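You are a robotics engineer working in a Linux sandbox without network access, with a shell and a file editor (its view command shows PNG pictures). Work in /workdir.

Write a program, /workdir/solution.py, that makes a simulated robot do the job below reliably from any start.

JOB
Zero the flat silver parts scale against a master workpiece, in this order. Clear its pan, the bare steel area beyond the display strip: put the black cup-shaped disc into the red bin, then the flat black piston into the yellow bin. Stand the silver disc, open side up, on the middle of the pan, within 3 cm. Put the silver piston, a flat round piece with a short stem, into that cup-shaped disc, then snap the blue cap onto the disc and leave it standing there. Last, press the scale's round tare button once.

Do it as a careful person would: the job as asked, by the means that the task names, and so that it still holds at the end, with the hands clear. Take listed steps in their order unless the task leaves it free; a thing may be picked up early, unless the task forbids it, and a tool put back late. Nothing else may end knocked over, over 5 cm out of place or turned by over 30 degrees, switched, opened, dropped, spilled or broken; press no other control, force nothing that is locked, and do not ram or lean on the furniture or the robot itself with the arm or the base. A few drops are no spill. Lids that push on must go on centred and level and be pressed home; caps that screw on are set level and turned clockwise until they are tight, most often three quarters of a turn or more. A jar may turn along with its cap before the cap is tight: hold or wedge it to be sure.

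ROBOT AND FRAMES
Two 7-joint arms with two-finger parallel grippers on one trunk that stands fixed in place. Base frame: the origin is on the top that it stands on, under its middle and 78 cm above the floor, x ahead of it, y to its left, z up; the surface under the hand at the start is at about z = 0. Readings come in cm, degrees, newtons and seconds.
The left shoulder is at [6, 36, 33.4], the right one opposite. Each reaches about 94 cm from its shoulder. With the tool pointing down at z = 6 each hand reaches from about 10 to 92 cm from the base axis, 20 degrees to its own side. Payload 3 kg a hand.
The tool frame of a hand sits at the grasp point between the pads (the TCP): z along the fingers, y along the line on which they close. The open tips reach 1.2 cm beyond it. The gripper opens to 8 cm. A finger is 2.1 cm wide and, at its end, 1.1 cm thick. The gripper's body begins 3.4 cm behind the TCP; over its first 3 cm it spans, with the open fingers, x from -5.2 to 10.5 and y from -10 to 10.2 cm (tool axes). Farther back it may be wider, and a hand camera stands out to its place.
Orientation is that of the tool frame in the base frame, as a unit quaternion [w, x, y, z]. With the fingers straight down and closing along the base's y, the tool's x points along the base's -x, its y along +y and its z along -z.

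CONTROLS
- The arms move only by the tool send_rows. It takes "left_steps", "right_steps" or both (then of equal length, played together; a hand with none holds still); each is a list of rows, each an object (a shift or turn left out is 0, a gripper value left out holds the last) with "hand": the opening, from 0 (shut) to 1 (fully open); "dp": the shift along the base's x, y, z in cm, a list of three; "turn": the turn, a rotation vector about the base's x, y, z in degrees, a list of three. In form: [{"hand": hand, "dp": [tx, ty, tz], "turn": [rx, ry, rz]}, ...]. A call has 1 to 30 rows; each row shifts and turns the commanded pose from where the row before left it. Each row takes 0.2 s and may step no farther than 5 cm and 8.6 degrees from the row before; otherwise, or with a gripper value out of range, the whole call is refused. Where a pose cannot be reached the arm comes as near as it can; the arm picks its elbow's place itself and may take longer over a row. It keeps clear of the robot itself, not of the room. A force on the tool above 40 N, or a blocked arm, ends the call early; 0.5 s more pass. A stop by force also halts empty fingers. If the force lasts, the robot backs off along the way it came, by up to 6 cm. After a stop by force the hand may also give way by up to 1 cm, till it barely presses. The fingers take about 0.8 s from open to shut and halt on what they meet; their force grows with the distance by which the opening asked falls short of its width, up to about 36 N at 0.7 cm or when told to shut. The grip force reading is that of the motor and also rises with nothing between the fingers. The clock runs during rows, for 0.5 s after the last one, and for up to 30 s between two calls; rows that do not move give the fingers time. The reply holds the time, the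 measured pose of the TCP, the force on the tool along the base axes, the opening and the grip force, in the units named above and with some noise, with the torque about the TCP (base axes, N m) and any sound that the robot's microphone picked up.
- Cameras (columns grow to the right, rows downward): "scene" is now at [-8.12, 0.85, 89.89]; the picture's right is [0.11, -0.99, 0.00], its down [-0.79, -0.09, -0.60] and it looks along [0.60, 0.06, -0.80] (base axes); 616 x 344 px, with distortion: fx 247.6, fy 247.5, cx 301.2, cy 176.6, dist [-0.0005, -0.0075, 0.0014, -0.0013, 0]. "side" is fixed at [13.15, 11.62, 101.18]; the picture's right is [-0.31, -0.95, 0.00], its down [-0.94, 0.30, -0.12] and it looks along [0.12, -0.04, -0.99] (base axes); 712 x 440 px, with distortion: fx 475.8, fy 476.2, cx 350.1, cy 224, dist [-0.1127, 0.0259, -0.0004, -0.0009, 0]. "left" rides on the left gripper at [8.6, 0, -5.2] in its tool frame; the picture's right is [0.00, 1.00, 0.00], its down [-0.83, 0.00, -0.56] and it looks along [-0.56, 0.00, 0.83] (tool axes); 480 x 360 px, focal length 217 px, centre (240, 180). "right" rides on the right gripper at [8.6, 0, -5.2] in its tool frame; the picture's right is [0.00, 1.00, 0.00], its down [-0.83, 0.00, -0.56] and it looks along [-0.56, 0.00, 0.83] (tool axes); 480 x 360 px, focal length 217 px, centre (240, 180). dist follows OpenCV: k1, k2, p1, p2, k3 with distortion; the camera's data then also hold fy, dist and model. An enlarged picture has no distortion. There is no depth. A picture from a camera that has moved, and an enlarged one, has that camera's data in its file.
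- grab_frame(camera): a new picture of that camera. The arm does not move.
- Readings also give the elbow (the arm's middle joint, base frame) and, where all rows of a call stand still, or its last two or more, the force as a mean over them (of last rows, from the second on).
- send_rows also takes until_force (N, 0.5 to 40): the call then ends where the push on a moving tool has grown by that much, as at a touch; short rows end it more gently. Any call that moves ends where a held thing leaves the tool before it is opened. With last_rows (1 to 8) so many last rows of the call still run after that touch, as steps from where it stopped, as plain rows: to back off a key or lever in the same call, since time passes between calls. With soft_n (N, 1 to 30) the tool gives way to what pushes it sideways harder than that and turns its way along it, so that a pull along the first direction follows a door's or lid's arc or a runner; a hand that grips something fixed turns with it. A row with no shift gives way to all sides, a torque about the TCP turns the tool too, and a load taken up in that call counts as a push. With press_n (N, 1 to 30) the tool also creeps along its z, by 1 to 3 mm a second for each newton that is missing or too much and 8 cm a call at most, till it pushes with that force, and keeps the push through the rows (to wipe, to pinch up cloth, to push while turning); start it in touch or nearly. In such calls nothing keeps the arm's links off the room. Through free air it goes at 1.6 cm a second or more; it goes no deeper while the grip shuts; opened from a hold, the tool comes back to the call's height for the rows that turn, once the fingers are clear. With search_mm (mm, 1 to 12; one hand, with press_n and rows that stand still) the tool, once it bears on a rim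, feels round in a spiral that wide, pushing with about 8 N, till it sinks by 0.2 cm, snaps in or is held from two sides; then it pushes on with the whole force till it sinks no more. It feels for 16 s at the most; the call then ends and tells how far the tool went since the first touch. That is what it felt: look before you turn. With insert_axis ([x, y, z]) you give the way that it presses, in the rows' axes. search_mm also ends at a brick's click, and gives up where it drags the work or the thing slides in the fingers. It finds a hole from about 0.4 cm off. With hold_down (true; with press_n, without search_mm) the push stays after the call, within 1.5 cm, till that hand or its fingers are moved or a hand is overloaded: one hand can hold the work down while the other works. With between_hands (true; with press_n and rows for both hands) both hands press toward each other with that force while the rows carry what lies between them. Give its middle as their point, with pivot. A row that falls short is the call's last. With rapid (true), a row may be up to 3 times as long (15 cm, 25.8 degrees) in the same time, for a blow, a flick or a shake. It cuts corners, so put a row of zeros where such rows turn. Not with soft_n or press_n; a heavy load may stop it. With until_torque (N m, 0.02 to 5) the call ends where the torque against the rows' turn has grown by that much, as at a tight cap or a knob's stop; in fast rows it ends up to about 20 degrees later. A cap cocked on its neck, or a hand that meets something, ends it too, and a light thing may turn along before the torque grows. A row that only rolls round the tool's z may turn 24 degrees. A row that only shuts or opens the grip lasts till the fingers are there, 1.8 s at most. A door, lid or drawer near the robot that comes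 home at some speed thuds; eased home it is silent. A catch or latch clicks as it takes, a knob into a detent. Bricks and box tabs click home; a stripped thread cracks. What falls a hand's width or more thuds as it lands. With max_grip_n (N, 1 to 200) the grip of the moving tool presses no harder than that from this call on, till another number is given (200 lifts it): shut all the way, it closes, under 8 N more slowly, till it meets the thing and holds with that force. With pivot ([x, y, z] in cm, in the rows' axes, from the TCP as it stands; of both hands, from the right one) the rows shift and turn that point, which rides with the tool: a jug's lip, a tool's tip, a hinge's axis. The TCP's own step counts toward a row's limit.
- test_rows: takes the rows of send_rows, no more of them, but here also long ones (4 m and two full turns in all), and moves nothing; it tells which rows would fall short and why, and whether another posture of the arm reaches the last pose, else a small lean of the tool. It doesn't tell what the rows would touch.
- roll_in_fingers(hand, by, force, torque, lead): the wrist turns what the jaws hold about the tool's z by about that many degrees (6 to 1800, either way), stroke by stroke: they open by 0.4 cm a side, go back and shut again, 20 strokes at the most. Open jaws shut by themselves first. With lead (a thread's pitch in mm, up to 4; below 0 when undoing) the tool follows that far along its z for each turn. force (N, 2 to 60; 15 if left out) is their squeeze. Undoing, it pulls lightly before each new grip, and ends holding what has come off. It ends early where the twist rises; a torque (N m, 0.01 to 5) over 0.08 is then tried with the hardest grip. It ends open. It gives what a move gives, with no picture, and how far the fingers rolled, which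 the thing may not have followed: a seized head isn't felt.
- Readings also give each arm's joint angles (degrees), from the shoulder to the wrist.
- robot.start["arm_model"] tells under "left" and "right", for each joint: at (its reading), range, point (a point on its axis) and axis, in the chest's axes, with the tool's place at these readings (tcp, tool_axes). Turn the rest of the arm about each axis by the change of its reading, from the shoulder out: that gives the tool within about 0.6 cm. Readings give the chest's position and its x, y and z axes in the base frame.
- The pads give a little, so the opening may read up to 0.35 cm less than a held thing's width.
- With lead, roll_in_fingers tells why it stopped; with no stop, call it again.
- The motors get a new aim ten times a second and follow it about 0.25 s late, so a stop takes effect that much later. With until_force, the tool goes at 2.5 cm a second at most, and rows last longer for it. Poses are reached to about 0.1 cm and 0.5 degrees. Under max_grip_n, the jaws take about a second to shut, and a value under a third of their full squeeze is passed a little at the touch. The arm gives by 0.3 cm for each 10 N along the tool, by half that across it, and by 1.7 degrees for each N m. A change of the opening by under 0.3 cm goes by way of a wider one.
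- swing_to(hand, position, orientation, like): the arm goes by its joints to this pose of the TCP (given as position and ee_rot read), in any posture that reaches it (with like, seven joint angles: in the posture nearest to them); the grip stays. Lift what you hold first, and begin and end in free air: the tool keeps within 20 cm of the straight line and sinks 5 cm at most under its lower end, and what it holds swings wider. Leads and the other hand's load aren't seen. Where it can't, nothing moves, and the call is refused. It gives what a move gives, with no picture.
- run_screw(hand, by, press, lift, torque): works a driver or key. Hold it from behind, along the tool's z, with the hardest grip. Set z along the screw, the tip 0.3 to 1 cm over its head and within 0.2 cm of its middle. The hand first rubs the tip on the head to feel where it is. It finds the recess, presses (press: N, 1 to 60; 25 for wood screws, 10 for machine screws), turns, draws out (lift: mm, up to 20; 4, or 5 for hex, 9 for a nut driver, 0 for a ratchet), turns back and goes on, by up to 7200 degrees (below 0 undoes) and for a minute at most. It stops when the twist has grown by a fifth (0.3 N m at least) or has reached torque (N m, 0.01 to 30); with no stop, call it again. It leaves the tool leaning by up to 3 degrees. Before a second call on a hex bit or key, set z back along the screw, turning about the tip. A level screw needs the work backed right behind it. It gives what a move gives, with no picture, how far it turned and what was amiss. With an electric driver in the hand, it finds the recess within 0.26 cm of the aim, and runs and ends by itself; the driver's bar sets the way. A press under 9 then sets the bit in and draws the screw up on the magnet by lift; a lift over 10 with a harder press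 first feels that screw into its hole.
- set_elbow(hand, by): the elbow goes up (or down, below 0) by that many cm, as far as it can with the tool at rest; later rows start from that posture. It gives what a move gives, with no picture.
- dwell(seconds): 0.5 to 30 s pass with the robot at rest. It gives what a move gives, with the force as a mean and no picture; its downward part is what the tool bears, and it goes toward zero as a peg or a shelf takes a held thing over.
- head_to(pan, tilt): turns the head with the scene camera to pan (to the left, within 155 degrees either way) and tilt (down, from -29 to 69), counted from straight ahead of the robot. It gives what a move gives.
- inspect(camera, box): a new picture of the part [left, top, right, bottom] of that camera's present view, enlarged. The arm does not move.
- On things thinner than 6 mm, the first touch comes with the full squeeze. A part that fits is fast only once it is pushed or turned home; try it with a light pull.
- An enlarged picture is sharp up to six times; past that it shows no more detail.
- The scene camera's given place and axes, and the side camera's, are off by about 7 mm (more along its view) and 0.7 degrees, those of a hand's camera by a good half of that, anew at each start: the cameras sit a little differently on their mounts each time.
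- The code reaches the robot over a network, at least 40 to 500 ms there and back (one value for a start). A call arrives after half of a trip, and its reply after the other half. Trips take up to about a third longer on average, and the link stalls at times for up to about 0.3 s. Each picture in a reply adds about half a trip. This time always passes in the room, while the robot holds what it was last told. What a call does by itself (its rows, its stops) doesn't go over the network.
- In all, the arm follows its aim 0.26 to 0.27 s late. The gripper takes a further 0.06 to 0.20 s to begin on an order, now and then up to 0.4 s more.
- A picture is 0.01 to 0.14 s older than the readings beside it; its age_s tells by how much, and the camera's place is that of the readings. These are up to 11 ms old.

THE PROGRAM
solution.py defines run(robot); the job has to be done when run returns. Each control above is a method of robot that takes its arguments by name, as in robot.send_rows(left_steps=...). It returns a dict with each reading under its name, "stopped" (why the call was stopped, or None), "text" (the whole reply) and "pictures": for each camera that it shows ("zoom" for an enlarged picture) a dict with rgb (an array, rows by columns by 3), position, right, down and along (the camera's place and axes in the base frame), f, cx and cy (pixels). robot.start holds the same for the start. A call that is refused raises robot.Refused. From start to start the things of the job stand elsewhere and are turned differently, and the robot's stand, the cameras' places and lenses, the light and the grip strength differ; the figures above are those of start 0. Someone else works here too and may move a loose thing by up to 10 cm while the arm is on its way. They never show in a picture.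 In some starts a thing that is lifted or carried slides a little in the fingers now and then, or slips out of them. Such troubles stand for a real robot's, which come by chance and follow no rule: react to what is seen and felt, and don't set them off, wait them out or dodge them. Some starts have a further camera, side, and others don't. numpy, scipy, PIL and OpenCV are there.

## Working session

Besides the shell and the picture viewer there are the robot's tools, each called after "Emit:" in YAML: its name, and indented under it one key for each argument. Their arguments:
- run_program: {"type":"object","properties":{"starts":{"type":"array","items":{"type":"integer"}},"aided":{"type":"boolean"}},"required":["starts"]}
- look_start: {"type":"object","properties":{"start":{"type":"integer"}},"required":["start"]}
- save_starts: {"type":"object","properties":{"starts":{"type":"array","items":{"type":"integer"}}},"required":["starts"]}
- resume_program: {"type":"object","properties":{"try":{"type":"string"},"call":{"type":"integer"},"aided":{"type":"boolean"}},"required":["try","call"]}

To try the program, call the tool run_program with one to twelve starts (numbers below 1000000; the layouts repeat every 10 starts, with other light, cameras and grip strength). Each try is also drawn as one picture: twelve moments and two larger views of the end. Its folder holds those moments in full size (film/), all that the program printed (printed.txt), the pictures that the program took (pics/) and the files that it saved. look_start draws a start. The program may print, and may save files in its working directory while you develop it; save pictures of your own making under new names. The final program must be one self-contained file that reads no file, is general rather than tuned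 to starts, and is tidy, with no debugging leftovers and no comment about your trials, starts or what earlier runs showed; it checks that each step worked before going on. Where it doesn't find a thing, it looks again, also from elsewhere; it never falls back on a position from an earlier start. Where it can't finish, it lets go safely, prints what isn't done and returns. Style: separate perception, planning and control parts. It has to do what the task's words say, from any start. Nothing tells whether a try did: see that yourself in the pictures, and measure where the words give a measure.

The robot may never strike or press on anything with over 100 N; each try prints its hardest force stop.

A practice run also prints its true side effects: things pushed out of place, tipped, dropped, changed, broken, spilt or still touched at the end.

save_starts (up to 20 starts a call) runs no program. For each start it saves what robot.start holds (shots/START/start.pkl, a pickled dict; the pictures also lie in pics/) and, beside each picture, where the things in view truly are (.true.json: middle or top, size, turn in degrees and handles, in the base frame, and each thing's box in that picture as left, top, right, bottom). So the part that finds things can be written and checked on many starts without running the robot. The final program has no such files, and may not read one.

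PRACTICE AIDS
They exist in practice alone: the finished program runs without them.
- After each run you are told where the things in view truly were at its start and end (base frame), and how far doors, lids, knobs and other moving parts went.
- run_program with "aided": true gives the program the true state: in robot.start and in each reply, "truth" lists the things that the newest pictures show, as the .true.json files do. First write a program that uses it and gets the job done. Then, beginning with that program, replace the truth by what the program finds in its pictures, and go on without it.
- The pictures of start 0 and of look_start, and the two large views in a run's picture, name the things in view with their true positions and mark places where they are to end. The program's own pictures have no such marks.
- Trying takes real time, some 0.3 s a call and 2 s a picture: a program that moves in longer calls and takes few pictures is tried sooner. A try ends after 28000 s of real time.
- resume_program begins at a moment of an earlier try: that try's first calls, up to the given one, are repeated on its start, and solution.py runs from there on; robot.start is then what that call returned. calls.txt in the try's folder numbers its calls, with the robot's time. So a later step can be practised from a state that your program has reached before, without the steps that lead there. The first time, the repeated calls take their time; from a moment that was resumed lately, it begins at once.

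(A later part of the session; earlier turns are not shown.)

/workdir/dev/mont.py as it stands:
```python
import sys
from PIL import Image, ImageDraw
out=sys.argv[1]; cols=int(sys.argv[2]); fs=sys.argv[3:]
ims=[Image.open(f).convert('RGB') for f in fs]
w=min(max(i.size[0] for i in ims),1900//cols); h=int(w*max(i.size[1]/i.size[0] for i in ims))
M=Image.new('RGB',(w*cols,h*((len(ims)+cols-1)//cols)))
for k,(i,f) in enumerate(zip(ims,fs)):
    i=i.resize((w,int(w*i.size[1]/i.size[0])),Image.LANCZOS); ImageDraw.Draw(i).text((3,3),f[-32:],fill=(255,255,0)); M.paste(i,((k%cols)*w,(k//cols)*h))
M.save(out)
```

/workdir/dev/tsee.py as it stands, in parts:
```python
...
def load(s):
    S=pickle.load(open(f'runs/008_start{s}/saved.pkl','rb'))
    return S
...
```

Emit:
run_program:
  starts: [100,101,102,103,104,106,108,109]
  aided: true

```text
start 100: the program ran to its end; ended at 478 s after 223 calls; force stops 0; side effects: none; picture: runs/057_start100/film.png
truly, at the start (base frame, cm): disc middle [30.8, 6.7, 2.9], turned -151.0 degrees; rejects bin middle [39.5, 31.0, 2.5], turned -84.0 degrees; piston middle [36.3, 13.3, 2.6], turned -117.0 degrees; pistons bin middle [49.5, -13.6, 2.5], turned 88.0 degrees; disc middle [25.3, 22.3, 1.3], turned 169.0 degrees; parts scale pan top [33.3, 10.2, 1.8], turned -90.0 degrees; piston middle [48.0, 10.4, 0.8], turned -123.0 degrees; parts scale tare button middle [25.3, 5.0, 1.9], slid to -0.0 (shut 0.0, open 0.2); emergency stop middle [49.0, 44.9, 8.1], slid to 0.0 (shut 0.0, open 0.8); pallet plate middle [59.5, 9.8, 13.0], turned 0.0 degrees; conveyor stop button middle [43.2, 44.9, 6.0], slid to -0.0 (shut 0.0, open 0.4); conveyor start button middle [43.2, 48.8, 6.0], slid to -0.0 (shut 0.0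, open 0.4); belt speed dial middle [44.1, 53.5, 6.4], turned to 0.0 degrees (shut -45.0, open 45.0); pallet gate middle [47.1, 70.0, 13.5], slid to 0.0 (shut 0.0, open 2.4); main switch middle [49.6, 60.3, 6.4], turned to 90.0 degrees (shut 0.0, open 90.0); destination switch middle [44.3, 60.3, 6.4], turned to -45.0 degrees (shut -45.0, open 45.0)
truly, at the end (base frame, cm): disc middle [39.4, 31.4, 1.4], turned 170.0 degrees; rejects bin middle [39.5, 31.0, 2.5], turned -84.0 degrees; piston middle [49.5, -13.5, 1.1], turned -146.0 degrees; pistons bin middle [49.5, -13.6, 2.5], turned 88.0 degrees; disc middle [33.3, 10.3, 3.1], turned -178.0 degrees; parts scale pan top [33.3, 10.2, 1.8], turned -90.0 degrees; piston middle [33.2, 10.3, 3.1], turned -118.0 degrees; parts scale tare button middle [25.3, 5.0, 1.9], slid to -0.0 (shut 0.0, open 0.2); pallet gate middle [47.1, 70.0, 13.5], slid to 0.0 (shut 0.0, open 2.4); belt speed dial middle [44.1, 53.5, 6.4], turned to 0.0 degrees (shut -45.0, open 45.0); destination switch middle [44.3, 60.3, 6.4], turned to -45.0 degrees (shut -45.0, open 45.0); conveyor start button middle [43.2, 48.8, 6.0], slid to -0.0 (shut 0.0, open 0.4); main switch middle [49.6, 60.3, 6.4], turned to 90.0 degrees (shut 0.0, open 90.0); emergency stop middle [49.0, 44.9, 8.1], slid to 0.0 (shut 0.0, open 0.8); conveyor stop button middle [43.2, 44.9, 6.0], slid to -0.0 (shut 0.0, open 0.4); disc tray middle [26.5, 60.0, 0.8], turned 0.0 degrees
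truly, parts that move: parts scale tare button slides from 0 (shut) to 2 (open) mm: -0 at the start, -0 to -0 on the way, -0 at the end; emergency stop slides from 0 (shut) to 8 (open) mm: 0 at the start, 0 to 0 on the way, 0 at the end; conveyor stop button slides from 0 (shut) to 4 (open) mm: -0 at the start, -0 to -0 on the way, -0 at the end; conveyor start button slides from 0 (shut) to 4 (open) mm: -0 at the start, -0 to -0 on the way, -0 at the end; belt speed dial turns from -45 (shut) to 45 (open) degrees: 0 at the start, 0 to 0 on the way, 0 at the end; pallet gate slides from 0 (shut) to 24 (open) mm: 0 at the start, 0 to 0 on the way, 0 at the end; main switch turns from 0 (shut) to 90 (open) degrees: 90 at the start, 90 to 90 on the way, 90 at the end; destination switch turns from -45 (shut) to 45 (open) degrees: -45 at the start, -45 to -45 on the way, -45 at the end
after tare
DISPLACED [32.9 10.5  1.8] [37.2  8.   1.8]
Done.

start 101: the program ran to its end; ended at 486 s after 251 calls; force stops 0; side effects: none; picture: runs/057_start101/film.png
truly, at the start (base frame, cm): disc middle [26.0, -6.3, 2.9], turned 133.0 degrees; rejects bin middle [30.3, 30.7, 2.5], turned 11.0 degrees; piston middle [30.8, 4.4, 2.6], turned 67.0 degrees; pistons bin middle [35.9, -24.0, 2.5], turned -4.0 degrees; disc middle [24.5, 16.5, 1.3], turned -167.0 degrees; parts scale pan top [28.3, -0.5, 1.8], turned -90.0 degrees; piston middle [39.4, 4.1, 0.8], turned -43.0 degrees; parts scale tare button middle [20.3, -5.7, 1.9], slid to -0.0 (shut 0.0, open 0.2); disc middle [51.4, 16.1, 16.1], turned 0.0 degrees; emergency stop middle [44.0, 44.9, 8.1], slid to 0.0 (shut 0.0, open 0.8); pallet plate middle [54.5, 9.8, 13.0], turned 0.0 degrees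; conveyor stop button middle [38.2, 44.9, 6.0], slid to -0.0 (shut 0.0, open 0.4); belt speed dial middle [39.1, 53.5, 6.4], turned to 0.0 degrees (shut -45.0, open 45.0); main switch middle [44.6, 60.3, 6.4], turned to 90.0 degrees (shut 0.0, open 90.0); destination switch middle [39.3, 60.3, 6.4], turned to -45.0 degrees (shut -45.0, open 45.0); cap middle [37.0, -12.5, 0.4], turned 0.0 degrees
truly, at the end (base frame, cm): disc middle [29.8, 30.4, 1.4], turned 162.0 degrees; rejects bin middle [30.3, 30.7, 2.5], turned 12.0 degrees; piston middle [35.8, -23.5, 1.1], turned 30.0 degrees; pistons bin middle [35.9, -24.0, 2.5], turned -4.0 degrees; disc middle [28.4, -0.7, 3.1], turned -162.0 degrees; parts scale pan top [28.3, -0.5, 1.8], turned -90.0 degrees; piston middle [28.4, -0.6, 3.1], turned -42.0 degrees; parts scale tare button middle [20.3, -5.7, 1.9], slid to -0.0 (shut 0.0, open 0.2); pallet gate middle [42.1, 70.0, 13.5], slid to 0.0 (shut 0.0, open 2.4); belt speed dial middle [39.1, 53.5, 6.4], turned to 0.0 degrees (shut -45.0, open 45.0); destination switch middle [39.3, 60.3, 6.4], turned to -45.0 degrees (shut -45.0, open 45.0); main switch middle [44.6, 60.3, 6.4], turned to 90.0 degrees (shut 0.0, open 90.0); emergency stop middle [44.0, 44.9, 8.1], slid to 0.0 (shut 0.0, open 0.8); conveyor stop button middle [38.2, 44.9, 6.0], slid to -0.0 (shut 0.0, open 0.4); press lever middle [38.5, 95.5, 32.0], turned to -0.0 degrees (shut 0.0, open 90.0); disc tray middle [21.5, 60.0, 0.8], turned 0.0 degrees
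truly, parts that move: parts scale tare button slides from 0 (shut) to 2 (open) mm: -0 at the start, -0 to -0 on the way, -0 at the end; emergency stop slides from 0 (shut) to 8 (open) mm: 0 at the start, 0 to 0 on the way, 0 at the end; conveyor stop button slides from 0 (shut) to 4 (open) mm: -0 at the start, -0 to -0 on the way, -0 at the end; belt speed dial turns from -45 (shut) to 45 (open) degrees: 0 at the start, 0 to 0 on the way, 0 at the end; main switch turns from 0 (shut) to 90 (open) degrees: 90 at the start, 90 to 90 on the way, 90 at the end; destination switch turns from -45 (shut) to 45 (open) degrees: -45 at the start, -45 to -45 on the way, -45 at the end; conveyor start button slides from 0 (shut) to 4 (open) mm: -0 at the start, -0 to -0 on the way, -0 at the end; pallet gate slides from 0 (shut) to 24 (open) mm: 0 at the start, 0 to 0 on the way, 0 at the end
Setback: the blue cap slipped out of the fingers.
before tare
DISPLACED [28.3 -0.6  1.8] [28.2 11.7  0. ]
Done.

start 102: the program ran to its end; ended at 483 s after 296 calls; force stops 0; side effects: none; picture: runs/057_start102/film.png
truly, at the start (base frame, cm): disc middle [26.4, -9.1, 2.9], turned 82.0 degrees; rejects bin middle [28.5, 18.9, 2.5], turned -75.0 degrees; piston middle [24.3, -2.6, 2.6], turned -93.0 degrees; pistons bin middle [39.5, -29.2, 2.5], turned 172.0 degrees; disc middle [15.5, 9.5, 1.3], turned 166.0 degrees; parts scale pan top [23.3, -4.8, 1.8], turned -90.0 degrees; piston middle [35.5, -1.4, 0.8], turned -10.0 degrees; parts scale tare button middle [15.3, -10.0, 1.9], slid to -0.0 (shut 0.0, open 0.2); disc middle [46.4, 11.1, 16.1], turned 0.0 degrees; pallet plate middle [49.5, 4.8, 13.0], turned 0.0 degrees; emergency stop middle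 [39.0, 39.9, 8.1], slid to 0.0 (shut 0.0, open 0.8)
truly, at the end (base frame, cm): disc middle [28.6, 18.2, 1.4], turned 51.0 degrees; rejects bin middle [28.5, 18.9, 2.5], turned -75.0 degrees; piston middle [41.9, -29.4, 1.1], turned -104.0 degrees; pistons bin middle [39.5, -29.2, 2.5], turned 172.0 degrees; disc middle [23.2, -4.8, 3.1], turned 172.0 degrees; parts scale pan top [23.3, -4.8, 1.8], turned -90.0 degrees; piston middle [23.3, -4.8, 3.1], turned -8.0 degrees; parts scale tare button middle [15.3, -10.0, 1.9], slid to -0.0 (shut 0.0, open 0.2); pallet gate middle [37.1, 65.0, 13.5], slid to 0.0 (shut 0.0, open 2.4); destination switch middle [34.3, 55.3, 6.4], turned to -45.0 degrees (shut -45.0, open 45.0); main switch middle [39.6, 55.3, 6.4], turned to 90.0 degrees (shut 0.0, open 90.0); belt speed dial middle [34.1, 48.5, 6.4], turned to 0.0 degrees (shut -45.0, open 45.0); emergency stop middle [39.0, 39.9, 8.1], slid to 0.0 (shut 0.0, open 0.8); conveyor start button middle [33.2, 43.8, 6.0], slid to -0.0 (shut 0.0, open 0.4); conveyor stop button middle [33.2, 39.9, 6.0], slid to -0.0 (shut 0.0, open 0.4); press ram middle [30.0, 95.0, 19.5], slid to 0.0 (shut 0.0, open 6.6)
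truly, parts that move: parts scale tare button slides from 0 (shut) to 2 (open) mm: -0 at the start, -0 to -0 on the way, -0 at the end; emergency stop slides from 0 (shut) to 8 (open) mm: 0 at the start, 0 to 0 on the way, 0 at the end; pallet gate slides from 0 (shut) to 24 (open) mm: 0 at the start, 0 to 0 on the way, 0 at the end; destination switch turns from -45 (shut) to 45 (open) degrees: -45 at the start, -45 to -45 on the way, -45 at the end; main switch turns from 0 (shut) to 90 (open) degrees: 90 at the start, 90 to 90 on the way, 90 at the end; belt speed dial turns from -45 (shut) to 45 (open) degrees: 0 at the start, 0 to 0 on the way, 0 at the end; conveyor start button slides from 0 (shut) to 4 (open) mm: -0 at the start, -0 to -0 on the way, -0 at the end; conveyor stop button slides from 0 (shut) to 4 (open) mm: -0 at the start, -0 to -0 on the way, -0 at the end
Setback: the silver piston was no longer under the fingers.
Setback: the silver piston does not lie in the disc.
Setback: there is no room to pick up the tipped silver piston.
before tare
DISPLACED [23.2 -4.5  1.8] [ 23.3 -16.7   0. ]
Done.

start 103: the program ran to its end; ended at 397 s after 223 calls; force stops 0; side effects: none; picture: runs/057_start103/film.png
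truly, at the start (base frame, cm): disc middle [25.1, 2.6, 2.9], turned -81.0 degrees; rejects bin middle [26.4, 27.0, 2.5], turned -171.0 degrees; piston middle [23.5, 10.1, 2.6], turned 99.0 degrees; pistons bin middle [40.6, -28.5, 2.5], turned 78.0 degrees; disc middle [17.5, 17.0, 1.3], turned 0.0 degrees; parts scale pan top [20.8, 6.1, 1.8], turned -90.0 degrees; piston middle [36.9, 4.2, 0.8], turned -70.0 degrees; parts scale tare button middle [12.8, 0.9, 1.9], slid to -0.0 (shut 0.0, open 0.2); emergency stop middle [39.0, 44.9, 8.1], slid to 0.0 (shut 0.0, open 0.8); disc middle [46.4, 16.1, 16.1], turned 0.0 degrees; conveyor stop button middle [33.2, 44.9, 6.0], slid to -0.0 (shut 0.0, open 0.4); conveyor start button middle [33.2, 48.8, 6.0], slid to -0.0 (shut 0.0, open 0.4); belt speed dial middle [34.1, 53.5, 6.4], turned to 0.0 degrees (shut -45.0, open 45.0); main switch middle [39.6, 60.3, 6.4], turned to 90.0 degrees (shut 0.0, open 90.0); pallet plate middle [49.5, 9.8, 13.0], turned 0.0 degrees; destination switch middle [34.3, 60.3, 6.4], turned to -45.0 degrees (shut -45.0, open 45.0)
truly, at the end (base frame, cm): disc middle [26.5, 26.4, 1.4], turned -61.0 degrees; rejects bin middle [26.4, 27.0, 2.5], turned -171.0 degrees; piston middle [40.3, -29.2, 1.1], turned 40.0 degrees; pistons bin middle [40.6, -28.5, 2.5], turned 78.0 degrees; disc middle [20.8, 6.2, 3.1], turned -21.0 degrees; parts scale pan top [20.8, 6.1, 1.8], turned -90.0 degrees; piston middle [20.8, 6.1, 3.1], turned -81.0 degrees; parts scale tare button middle [12.8, 0.9, 1.9], slid to -0.0 (shut 0.0, open 0.2); pallet gate middle [37.1, 70.0, 13.5], slid to 0.0 (shut 0.0, open 2.4); destination switch middle [34.3, 60.3, 6.4], turned to -45.0 degrees (shut -45.0,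 open 45.0); belt speed dial middle [34.1, 53.5, 6.4], turned to 0.0 degrees (shut -45.0, open 45.0); main switch middle [39.6, 60.3, 6.4], turned to 90.0 degrees (shut 0.0, open 90.0); emergency stop middle [39.0, 44.9, 8.1], slid to 0.0 (shut 0.0, open 0.8); conveyor start button middle [33.2, 48.8, 6.0], slid to -0.0 (shut 0.0, open 0.4); conveyor stop button middle [33.2, 44.9, 6.0], slid to -0.0 (shut 0.0, open 0.4); press lever middle [33.5, 95.5, 32.0], turned to -0.0 degrees (shut 0.0, open 90.0)
truly, parts that move: parts scale tare button slides from 0 (shut) to 2 (open) mm: -0 at the start, -0 to -0 on the way, -0 at the end; emergency stop slides from 0 (shut) to 8 (open) mm: 0 at the start, 0 to 0 on the way, 0 at the end; conveyor stop button slides from 0 (shut) to 4 (open) mm: -0 at the start, -0 to -0 on the way, -0 at the end; conveyor start button slides from 0 (shut) to 4 (open) mm: -0 at the start, -0 to -0 on the way, -0 at the end; belt speed dial turns from -45 (shut) to 45 (open) degrees: 0 at the start, 0 to 0 on the way, 0 at the end; main switch turns from 0 (shut) to 90 (open) degrees: 90 at the start, 90 to 90 on the way, 90 at the end; destination switch turns from -45 (shut) to 45 (open) degrees: -45 at the start, -45 to -45 on the way, -45 at the end; pallet gate slides from 0 (shut) to 24 (open) mm: 0 at the start, 0 to 0 on the way, 0 at the end
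before tare
DISPLACED [20.4  5.9  1.8] [32.8  0.2  0. ]
Done.

start 104: the program ran to its end; ended at 421 s after 223 calls; force stops 0; side effects: none; picture: runs/057_start104/film.png
truly, at the start (base frame, cm): disc middle [21.8, 0.5, 2.9], turned -160.0 degrees; rejects bin middle [32.3, 23.0, 2.5], turned -165.0 degrees; piston middle [18.1, 7.2, 2.6], turned 32.0 degrees; pistons bin middle [38.4, -29.0, 2.5], turned -23.0 degrees; disc middle [16.5, 18.2, 1.3], turned -55.0 degrees; parts scale pan top [23.3, 5.5, 1.8], turned -90.0 degrees; piston middle [35.9, 7.1, 0.8], turned -166.0 degrees; parts scale tare button middle [15.3, 0.3, 1.9], slid to -0.0 (shut 0.0, open 0.2); pallet plate middle [49.5, 4.8, 13.0], turned 0.0 degrees; emergency stop middle [39.0, 39.9, 8.1], slid to 0.0 (shut 0.0, open 0.8); disc middle [46.4, 11.1, 16.1], turned 0.0 degrees; main switch middle [39.6, 55.3, 6.4], turned to 90.0 degrees (shut 0.0, open 90.0); belt speed dial middle [34.1, 48.5, 6.4], turned to 0.0 degrees (shut -45.0, open 45.0); conveyor start button middle [33.2, 43.8, 6.0], slid to -0.0 (shut 0.0, open 0.4); conveyor stop button middle [33.2, 39.9, 6.0], slid to -0.0 (shut 0.0, open 0.4); destination switch middle [34.3, 55.3, 6.4], turned to -45.0 degrees (shut -45.0, open 45.0)
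truly, at the end (base frame, cm): disc middle [32.6, 23.1, 1.4], turned -144.0 degrees; rejects bin middle [32.3, 23.0, 2.5], turned -165.0 degrees; piston middle [37.6, -28.4, 1.1], turned -1.0 degrees; pistons bin middle [38.4, -29.0, 2.5], turned -23.0 degrees; disc middle [23.4, 5.5, 3.1], turned -108.0 degrees; parts scale pan top [23.3, 5.5, 1.8], turned -90.0 degrees; piston middle [23.4, 5.5, 3.1], turned 154.0 degrees; parts scale tare button middle [15.3, 0.3, 1.9], slid to -0.0 (shut 0.0, open 0.2); pallet gate middle [37.1, 65.0, 13.5], slid to 0.0 (shut 0.0, open 2.4); press lever middle [33.5, 90.5, 32.0], turned to -0.0 degrees (shut 0.0, open 90.0); destination switch middle [34.3, 55.3, 6.4], turned to -45.0 degrees (shut -45.0, open 45.0); main switch middle [39.6, 55.3, 6.4], turned to 90.0 degrees (shut 0.0, open 90.0); belt speed dial middle [34.1, 48.5, 6.4], turned to 0.0 degrees (shut -45.0, open 45.0); emergency stop middle [39.0, 39.9, 8.1], slid to 0.0 (shut 0.0, open 0.8); conveyor start button middle [33.2, 43.8, 6.0], slid to -0.0 (shut 0.0, open 0.4); conveyor stop button middle [33.2, 39.9, 6.0], slid to -0.0 (shut 0.0, open 0.4)
truly, parts that move: parts scale tare button slides from 0 (shut) to 2 (open) mm: -0 at the start, -0 to -0 on the way, -0 at the end; emergency stop slides from 0 (shut) to 8 (open) mm: 0 at the start, 0 to 0 on the way, 0 at the end; main switch turns from 0 (shut) to 90 (open) degrees: 90 at the start, 90 to 90 on the way, 90 at the end; belt speed dial turns from -45 (shut) to 45 (open) degrees: 0 at the start, 0 to 0 on the way, 0 at the end; conveyor start button slides from 0 (shut) to 4 (open) mm: -0 at the start, -0 to -0 on the way, -0 at the end; conveyor stop button slides from 0 (shut) to 4 (open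) mm: -0 at the start, -0 to -0 on the way, -0 at the end; destination switch turns from -45 (shut) to 45 (open) degrees: -45 at the start, -45 to -45 on the way, -45 at the end; pallet gate slides from 0 (shut) to 24 (open) mm: 0 at the start, 0 to 0 on the way, 0 at the end
after tare
DISPLACED [23.6  5.8  1.8] [35.3  3.7  0. ]
Done.

start 106: the program ran to its end; ended at 426 s after 227 calls; force stops 0; side effects: none; picture: runs/057_start106/film.png
truly, at the start (base frame, cm): disc middle [26.9, 1.2, 2.9], turned -35.0 degrees; rejects bin middle [38.2, 29.2, 2.5], turned -23.0 degrees; piston middle [35.4, 6.0, 2.6], turned 106.0 degrees; pistons bin middle [41.5, -18.4, 2.5], turned 107.0 degrees; disc middle [19.7, 17.7, 1.3], turned -88.0 degrees; parts scale pan top [31.8, 6.1, 1.8], turned -90.0 degrees; piston middle [40.5, 10.0, 0.8], turned 0.0 degrees; parts scale tare button middle [23.8, 0.9, 1.9], slid to -0.0 (shut 0.0, open 0.2); emergency stop middle [39.0, 44.9, 8.1], slid to 0.0 (shut 0.0, open 0.8); disc middle [46.4, 16.1, 16.1], turned 0.0 degrees; conveyor stop button middle [33.2, 44.9, 6.0], slid to -0.0 (shut 0.0, open 0.4); conveyor start button middle [33.2, 48.8, 6.0], slid to -0.0 (shut 0.0, open 0.4); pallet plate middle [49.5, 9.8, 13.0], turned 0.0 degrees; belt speed dial middle [34.1, 53.5, 6.4], turned to 0.0 degrees (shut -45.0, open 45.0); main switch middle [39.6, 60.3, 6.4], turned to 90.0 degrees (shut 0.0, open 90.0); destination switch middle [34.3, 60.3, 6.4], turned to -45.0 degrees (shut -45.0, open 45.0)
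truly, at the end (base frame, cm): disc middle [37.6, 29.2, 1.4], turned -113.0 degrees; rejects bin middle [38.2, 29.2, 2.5], turned -23.0 degrees; piston middle [41.9, -17.5, 1.1], turned 111.0 degrees; pistons bin middle [41.5, -18.4, 2.5], turned 107.0 degrees; disc middle [31.8, 5.9, 3.1], turned -64.0 degrees; parts scale pan top [31.7, 6.1, 1.8], turned -90.0 degrees; piston middle [31.8, 5.8, 3.1], turned 26.0 degrees; parts scale tare button middle [23.7, 0.9, 1.9], slid to -0.0 (shut 0.0, open 0.2); pallet gate middle [37.1, 70.0, 13.5], slid to 0.0 (shut 0.0, open 2.4); destination switch middle [34.3, 60.3, 6.4], turned to -45.0 degrees (shut -45.0, open 45.0); belt speed dial middle [34.1, 53.5, 6.4], turned to 0.0 degrees (shut -45.0, open 45.0); main switch middle [39.6, 60.3, 6.4], turned to 90.0 degrees (shut 0.0, open 90.0); emergency stop middle [39.0, 44.9, 8.1], slid to 0.0 (shut 0.0, open 0.8); conveyor start button middle [33.2, 48.8, 6.0], slid to -0.0 (shut 0.0, open 0.4); conveyor stop button middle [33.2, 44.9, 6.0], slid to -0.0 (shut 0.0, open 0.4)
truly, parts that move: parts scale tare button slides from 0 (shut) to 2 (open) mm: -0 at the start, -0 to -0 on the way, -0 at the end; emergency stop slides from 0 (shut) to 8 (open) mm: 0 at the start, 0 to 0 on the way, 0 at the end; conveyor stop button slides from 0 (shut) to 4 (open) mm: -0 at the start, -0 to -0 on the way, -0 at the end; conveyor start button slides from 0 (shut) to 4 (open) mm: -0 at the start, -0 to -0 on the way, -0 at the end; belt speed dial turns from -45 (shut) to 45 (open) degrees: 0 at the start, 0 to 0 on the way, 0 at the end; main switch turns from 0 (shut) to 90 (open) degrees: 90 at the start, 90 to 90 on the way, 90 at the end; destination switch turns from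 -45 (shut) to 45 (open) degrees: -45 at the start, -45 to -45 on the way, -45 at the end; pallet gate slides from 0 (shut) to 24 (open) mm: 0 at the start, 0 to 0 on the way, 0 at the end
after tare
DISPLACED [31.2  6.5  1.8] [29.6 20.4  0. ]
Done.

start 108: the program ran to its end; ended at 529 s after 258 calls; force stops 0; side effects: none; picture: runs/057_start108/film.png
truly, at the start (base frame, cm): disc middle [22.1, -13.1, 2.9], turned 97.0 degrees; rejects bin middle [23.7, 18.7, 2.5], turned -157.0 degrees; piston middle [23.3, -4.4, 2.6], turned 0.0 degrees; pistons bin middle [27.2, -35.9, 2.5], turned -140.0 degrees; disc middle [14.9, 6.4, 1.3], turned 97.0 degrees; parts scale pan top [23.3, -7.9, 1.8], turned -90.0 degrees; piston middle [39.8, 0.6, 0.8], turned 28.0 degrees; parts scale tare button middle [15.3, -13.1, 1.9], slid to -0.0 (shut 0.0, open 0.2); disc middle [46.4, 11.1, 16.1], turned 0.0 degrees; pallet plate middle [49.5, 4.8, 13.0], turned 0.0 degrees; emergency stop middle [39.0, 39.9, 8.1], slid to 0.0 (shut 0.0, open 0.8); cap middle [32.0, -20.0, 0.4], turned 0.0 degrees; conveyor stop button middle [33.2, 39.9, 6.0], slid to -0.0 (shut 0.0, open 0.4)
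truly, at the end (base frame, cm): disc middle [23.6, 18.1, 1.4], turned 138.0 degrees; rejects bin middle [23.7, 18.7, 2.5], turned -157.0 degrees; piston middle [28.7, -33.8, 1.1], turned -10.0 degrees; pistons bin middle [27.1, -35.9, 2.5], turned -140.0 degrees; disc middle [23.2, -8.1, 3.1], turned 100.0 degrees; parts scale pan top [23.3, -7.9, 1.8], turned -90.0 degrees; piston middle [23.1, -8.1, 3.1], turned 17.0 degrees; parts scale tare button middle [15.3, -13.1, 1.9], slid to -0.0 (shut 0.0, open 0.2); pallet gate middle [37.1, 65.0, 13.5], slid to 0.0 (shut 0.0, open 2.4); destination switch middle [34.3, 55.3, 6.4], turned to -45.0 degrees (shut -45.0, open 45.0); main switch middle [39.6, 55.3, 6.4], turned to 90.0 degrees (shut 0.0, open 90.0); belt speed dial middle [34.1, 48.5, 6.4], turned to 0.0 degrees (shut -45.0, open 45.0); emergency stop middle [39.0, 39.9, 8.1], slid to 0.0 (shut 0.0, open 0.8); conveyor start button middle [33.2, 43.8, 6.0], slid to -0.0 (shut 0.0, open 0.4); conveyor stop button middle [33.2, 39.9, 6.0], slid to -0.0 (shut 0.0, open 0.4); disc tray middle [16.5, 55.0, 0.8], turned 0.0 degrees
truly, parts that move: parts scale tare button slides from 0 (shut) to 2 (open) mm: -0 at the start, -0 to -0 on the way, -0 at the end; emergency stop slides from 0 (shut) to 8 (open) mm: 0 at the start, 0 to 0 on the way, 0 at the end; conveyor stop button slides from 0 (shut) to 4 (open) mm: -0 at the start, -0 to -0 on the way, -0 at the end; pallet gate slides from 0 (shut) to 24 (open) mm: 0 at the start, 0 to 0 on the way, 0 at the end; destination switch turns from -45 (shut) to 45 (open) degrees: -45 at the start, -45 to -45 on the way, -45 at the end; main switch turns from 0 (shut) to 90 (open) degrees: 90 at the start, 90 to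 90 on the way, 90 at the end; belt speed dial turns from -45 (shut) to 45 (open) degrees: 0 at the start, 0 to 0 on the way, 0 at the end; conveyor start button slides from 0 (shut) to 4 (open) mm: -0 at the start, -0 to -0 on the way, -0 at the end
before tare
DISPLACED [23.  -8.   1.8] [ 27.3 -11.9   1.8]
Done.

start 109: the program ran to its end; ended at 479 s after 276 calls; force stops 0; side effects: none; picture: runs/057_start109/film.png
truly, at the start (base frame, cm): disc middle [30.7, -10.6, 2.9], turned 72.0 degrees; rejects bin middle [32.4, 23.5, 2.5], turned 101.0 degrees; piston middle [29.7, -3.0, 2.6], turned 47.0 degrees; pistons bin middle [37.8, -38.9, 2.5], turned -180.0 degrees; disc middle [29.2, 9.7, 1.3], turned -141.0 degrees; parts scale pan top [28.3, -7.9, 1.8], turned -90.0 degrees; piston middle [44.6, 0.3, 0.8], turned -21.0 degrees; parts scale tare button middle [20.3, -13.1, 1.9], slid to -0.0 (shut 0.0, open 0.2); disc middle [51.4, 6.1, 16.1], turned 0.0 degrees; pallet plate middle [54.5, -0.2, 13.0], turned 0.0 degrees; cap middle [37.0, -19.9, 0.4], turned 0.0 degrees; emergency stop middle [44.0, 34.9, 8.1], slid to 0.0 (shut 0.0, open 0.8); conveyor stop button middle [38.2, 34.9, 6.0], slid to -0.0 (shut 0.0, open 0.4); parts scale middle [26.5, -7.9, 0.9], turned -90.0 degrees; conveyor start button middle [38.2, 38.8, 6.0], slid to -0.0 (shut 0.0, open 0.4)
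truly, at the end (base frame, cm): disc middle [32.1, 23.1, 1.4], turned 51.0 degrees; rejects bin middle [32.4, 23.5, 2.5], turned 101.0 degrees; piston middle [39.8, -38.8, 1.1], turned -4.0 degrees; pistons bin middle [37.8, -38.9, 2.5], turned -180.0 degrees; disc middle [28.2, -7.9, 3.1], turned -180.0 degrees; parts scale pan top [28.3, -7.9, 1.8], turned -90.0 degrees; piston middle [28.2, -7.9, 3.1], turned -60.0 degrees; parts scale tare button middle [20.3, -13.1, 1.9], slid to -0.0 (shut 0.0, open 0.2); pallet gate middle [42.1, 60.0, 13.5], slid to 0.0 (shut 0.0, open 2.4); press lever middle [38.5, 85.5, 32.0], turned to -0.0 degrees (shut 0.0, open 90.0); destination switch middle [39.3, 50.3, 6.4], turned to -45.0 degrees (shut -45.0, open 45.0); main switch middle [44.6, 50.3, 6.4], turned to 90.0 degrees (shut 0.0, open 90.0); belt speed dial middle [39.1, 43.5, 6.4], turned to 0.0 degrees (shut -45.0, open 45.0); press ram middle [35.0, 90.0, 19.5], slid to 0.0 (shut 0.0, open 6.6); conveyor start button middle [38.2, 38.8, 6.0], slid to -0.0 (shut 0.0, open 0.4); emergency stop middle [44.0, 34.9, 8.1], slid to 0.0 (shut 0.0, open 0.8)
truly, parts that move: parts scale tare button slides from 0 (shut) to 2 (open) mm: -0 at the start, -0 to -0 on the way, -0 at the end; emergency stop slides from 0 (shut) to 8 (open) mm: 0 at the start, 0 to 0 on the way, 0 at the end; conveyor stop button slides from 0 (shut) to 4 (open) mm: -0 at the start, -0 to -0 on the way, -0 at the end; conveyor start button slides from 0 (shut) to 4 (open) mm: -0 at the start, -0 to -0 on the way, -0 at the end; pallet gate slides from 0 (shut) to 24 (open) mm: 0 at the start, 0 to 0 on the way, 0 at the end; press lever turns from 0 (shut) to 90 (open) degrees: -0 at the start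, -0 to -0 on the way, -0 at the end; destination switch turns from -45 (shut) to 45 (open) degrees: -45 at the start, -45 to -45 on the way, -45 at the end; main switch turns from 0 (shut) to 90 (open) degrees: 90 at the start, 90 to 90 on the way, 90 at the end
Setback: the silver disc slipped out of the fingers.
before tare
DISPLACED [28.9 -7.5  1.8] [22.4  4.2  0. ]
Done.
```

```bash
cd /workdir && grep -vE "^(J |TEST|follow|scale|pallet)" runs/057_start102/log.txt | sed -n '/plan silver piston/,/plan blue cap/p' | cut -c1-260; grep -h "capped" runs/057_*/log.txt | grep -E "^(sight|load|on pan)" | awk '{print $1,$2,$3,$NF}' | sort | awk '{a[$1]=a[$1]" "$NF} END{for(k in a) print k, a[k]}'
```

```text
plan silver piston ('right', Pose(point=array([35.35100323, -1.41142054,  2.05694717]), yaw=(0.0), pitch=(-5.0)), 2.6)
sight silver piston [35.35 -1.41  0.  ] -> [ 3.557e+01 -1.380e+00  1.000e-02] 0.64
sight silver piston [35.57 -1.38  0.  ] -> [35.43 -1.65 -0.62] 0.01
SETBACK the silver piston was no longer under the fingers [36.12 -1.38  8.93] 195.9
plan silver piston ('right', Pose(point=array([35.57131807, -1.38069859,  2.05694717]), yaw=(0.0), pitch=(-5.0)), 2.6)
sight silver piston [35.57 -1.38  0.  ] -> [35.52 -1.27 -0.98] 0.01
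sight silver piston [33.47 -7.48  0.  ] -> [33.52 -7.38 -0.11] 0.63
survey ((35.571318069090076), (-1.380698593847109), 24) (21.5,-4.7,0) (49.5,4.8,0) {'red': (28.5,18.9,285), 'yellow': (39.6,-29.3,172)} {'blue cap': [31.9, -16.5, 0.0], 'black disc': [28.7, 18.3, 0.3], 'black piston': [42.0, -29.4, 0.3], 'silver disc': [23.2, 
plan silver piston ('right', Pose(point=array([33.50500413, -7.35807017,  2.13409989]), yaw=(20.0), pitch=(-10.0)), 2.6)
sight silver piston [33.51 -7.36  0.  ] -> [ 3.347e+01 -7.340e+00  3.000e-02] 0.67
sight silver piston [33.48 -7.33  0.  ] -> [ 3.347e+01 -7.290e+00  3.000e-02] 0.71
gripped silver piston 0.64 [0.   0.09 0.11]
load silver piston [-0.01  0.04 -0.04] 0.2 0.69
cup [ 0.012 -0.006  0.   ] 0.71
entry silver piston -20 [-0.1  -0.01 -0.56] None
sight silver disc [23.16 -4.67  1.8 ] -> [23.22 -4.69  1.79] 0.58
on pan silver disc 0.13
seated [0.   0.03 0.  ] 0.37
on disc silver piston [-0.12 -0.03  0.1 ] 12.5 0.5
SETBACK the silver piston does not lie in the disc [25.37 -3.84 12.96] 239.9
plan silver piston ('right', Pose(point=array([23.10332692, -4.72056805,  6.53413559]), yaw=(60.0), pitch=(-10.0)), 2.6)
sight silver piston [23.1  -4.72  4.4 ] -> [23.02 -5.01  4.86] 0.38
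sight silver piston [  5.9  -28.42   0.  ] -> [  6.4  -26.23   2.27] 0.2
sight silver piston [ 33.9  -33.52   0.  ] -> [ 34.41 -32.03   0.21] 0.11
sight silver piston [ 33.9  -33.52   0.  ] -> [ 32.54 -33.83   0.59] 0.1
any way silver piston [ 33.9 -33.5   0. ] [ 33.94 -33.32   0.  ] [0.14 0.99 0.01] 0.36
survey ((23.103326920199237), (-4.720568053746035), 24) (21.6,-4.8,0) (49.5,4.8,0) {'red': (28.6,18.9,285), 'yellow': (39.8,-29.1,171)} {'blue cap': [31.9, -16.5, 0.0], 'black disc': [28.7, 18.3, 0.3], 'black piston': [42.0, -29.4, 0.3], 'silver disc': [23.2, 
plan tipped silver piston None
SETBACK there is no room to pick up the tipped silver piston [ 35.56 -32.99   7.6 ] 265.7
sight silver disc [23.22 -4.69  1.8 ] -> [23.21 -4.68  1.8 ] 0.59
on pan silver disc 0.09
seated [0.07 0.01 0.  ] 0.48
plan blue cap ('left', Pose(point=array([ 31.91061612, -16.50325189,   1.55      ]), yaw=(-80.0), pitch=np.int64(0)), 5.8)
on  0.04 0.05 0.06 0.06 0.07 0.09 0.11 0.15 0.2 0.25 0.31 0.32 0.34 0.37 0.5 0.51 12.01 12.09 12.22 13.31 13.5 14.4 4.63 5.88
load  0.54 0.62 0.65 0.65 0.68 0.69 0.72 0.73
sight  0.03 0.04 0.04 0.04 0.04 0.05 0.06 0.07 0.67 0.67 0.68 0.68 0.68 0.68 0.68 0.68 0.68 0.69 0.69 0.7 0.7 0.7 0.7 0.7 0.7 0.7 0.71 0.71 0.71 0.71 0.71 0.71 0.71 0.71 0.71 0.71 0.72 0.72 0.72 0.72 0.72 0.72 0.72 0.72 0.72 0.72 0.72 0.72 0.72 0.72 0.72 0.73 0.73 0.73 0.73 0.74 0.74 0.74 0.74 0.74 0.74 0.74 0.74 0.76
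```

```bash
cd /workdir && grep -n "inspect\|grab_frame" runs/057_start102/calls.txt | awk -F: '{print $2 $3}' | cut -c1-90 | sed -n '38,75p'; ls runs/057_start102/pics/*.png | sed -n '40,80p' | xargs -n1 basename | tr '\n' ' '
```

```text
108 189.8 s grab_frame
109 190.2 s inspect
111 193.6 s inspect
116 199.0 s grab_frame
117 199.4 s inspect
120 203.7 s grab_frame
121 203.8 s inspect
122 203.9 s inspect
123 204.0 s inspect
124 204.1 s inspect
125 205.2 s inspect
129 210.9 s grab_frame
130 211.3 s inspect
132 214.5 s inspect
137 223.6 s inspect
145 240.0 s inspect
146 240.3 s grab_frame
147 240.7 s inspect
148 240.9 s inspect
152 245.9 s grab_frame
153 246.2 s inspect
156 251.4 s grab_frame
157 251.5 s inspect
158 251.6 s inspect
159 251.7 s inspect
160 251.8 s inspect
161 253.6 s inspect
165 262.7 s inspect
168 265.8 s inspect
172 280.4 s inspect
173 280.8 s grab_frame
174 281.2 s inspect
182 301.4 s inspect
185 306.9 s inspect
188 310.4 s inspect
191 316.0 s inspect
194 322.2 s inspect
197 325.5 s inspect
126_zoom.png 127_right.png 132_right.png 133_zoom.png 135_zoom.png 141_right.png 142_zoom.png 145_right.png 146_zoom.png 147_zoom.png 148_zoom.png 149_zoom.png 150_zoom.png 155_right.png 156_zoom.png 158_zoom.png 164_zoom.png 173_zoom.png 174_right.png 175_zoom.png 176_zoom.png 181_right.png 182_zoom.png 185_right.png 186_zoom.png 187_zoom.png 188_zoom.png 189_zoom.png 190_zoom.png 195_zoom.png 198_zoom.png 203_zoom.png 204_right.png 205_zoom.png 214_zoom.png 217_zoom.png 220_zoom.png 224_zoom.png 227_zoom.png 230_zoom.png 233_zoom.png 
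```

```bash
cd /workdir && d=runs/057_start102/pics; python dev/mont.py /tmp/m102.png 3 $d/164_zoom.png $d/173_zoom.png $d/175_zoom.png $d/182_zoom.png $d/195_zoom.png $d/205_zoom.png; python - <<'EOF'
import json,glob
for n in ('173_zoom','175_zoom','176_zoom','182_zoom','205_zoom'):
    for f in glob.glob(f'/workdir/runs/057_start102/pics/{n}*.json'):
        j=json.load(open(f))
        if 'true' in f:
            print(n,[ (x['name'],x.get('centre'),x.get('tilt')) for x in (j if isinstance(j,list) else j.get('things',[])) if x['name'] in('piston','disc')])
EOF
ls $d | grep -c true
```

```text
0
```

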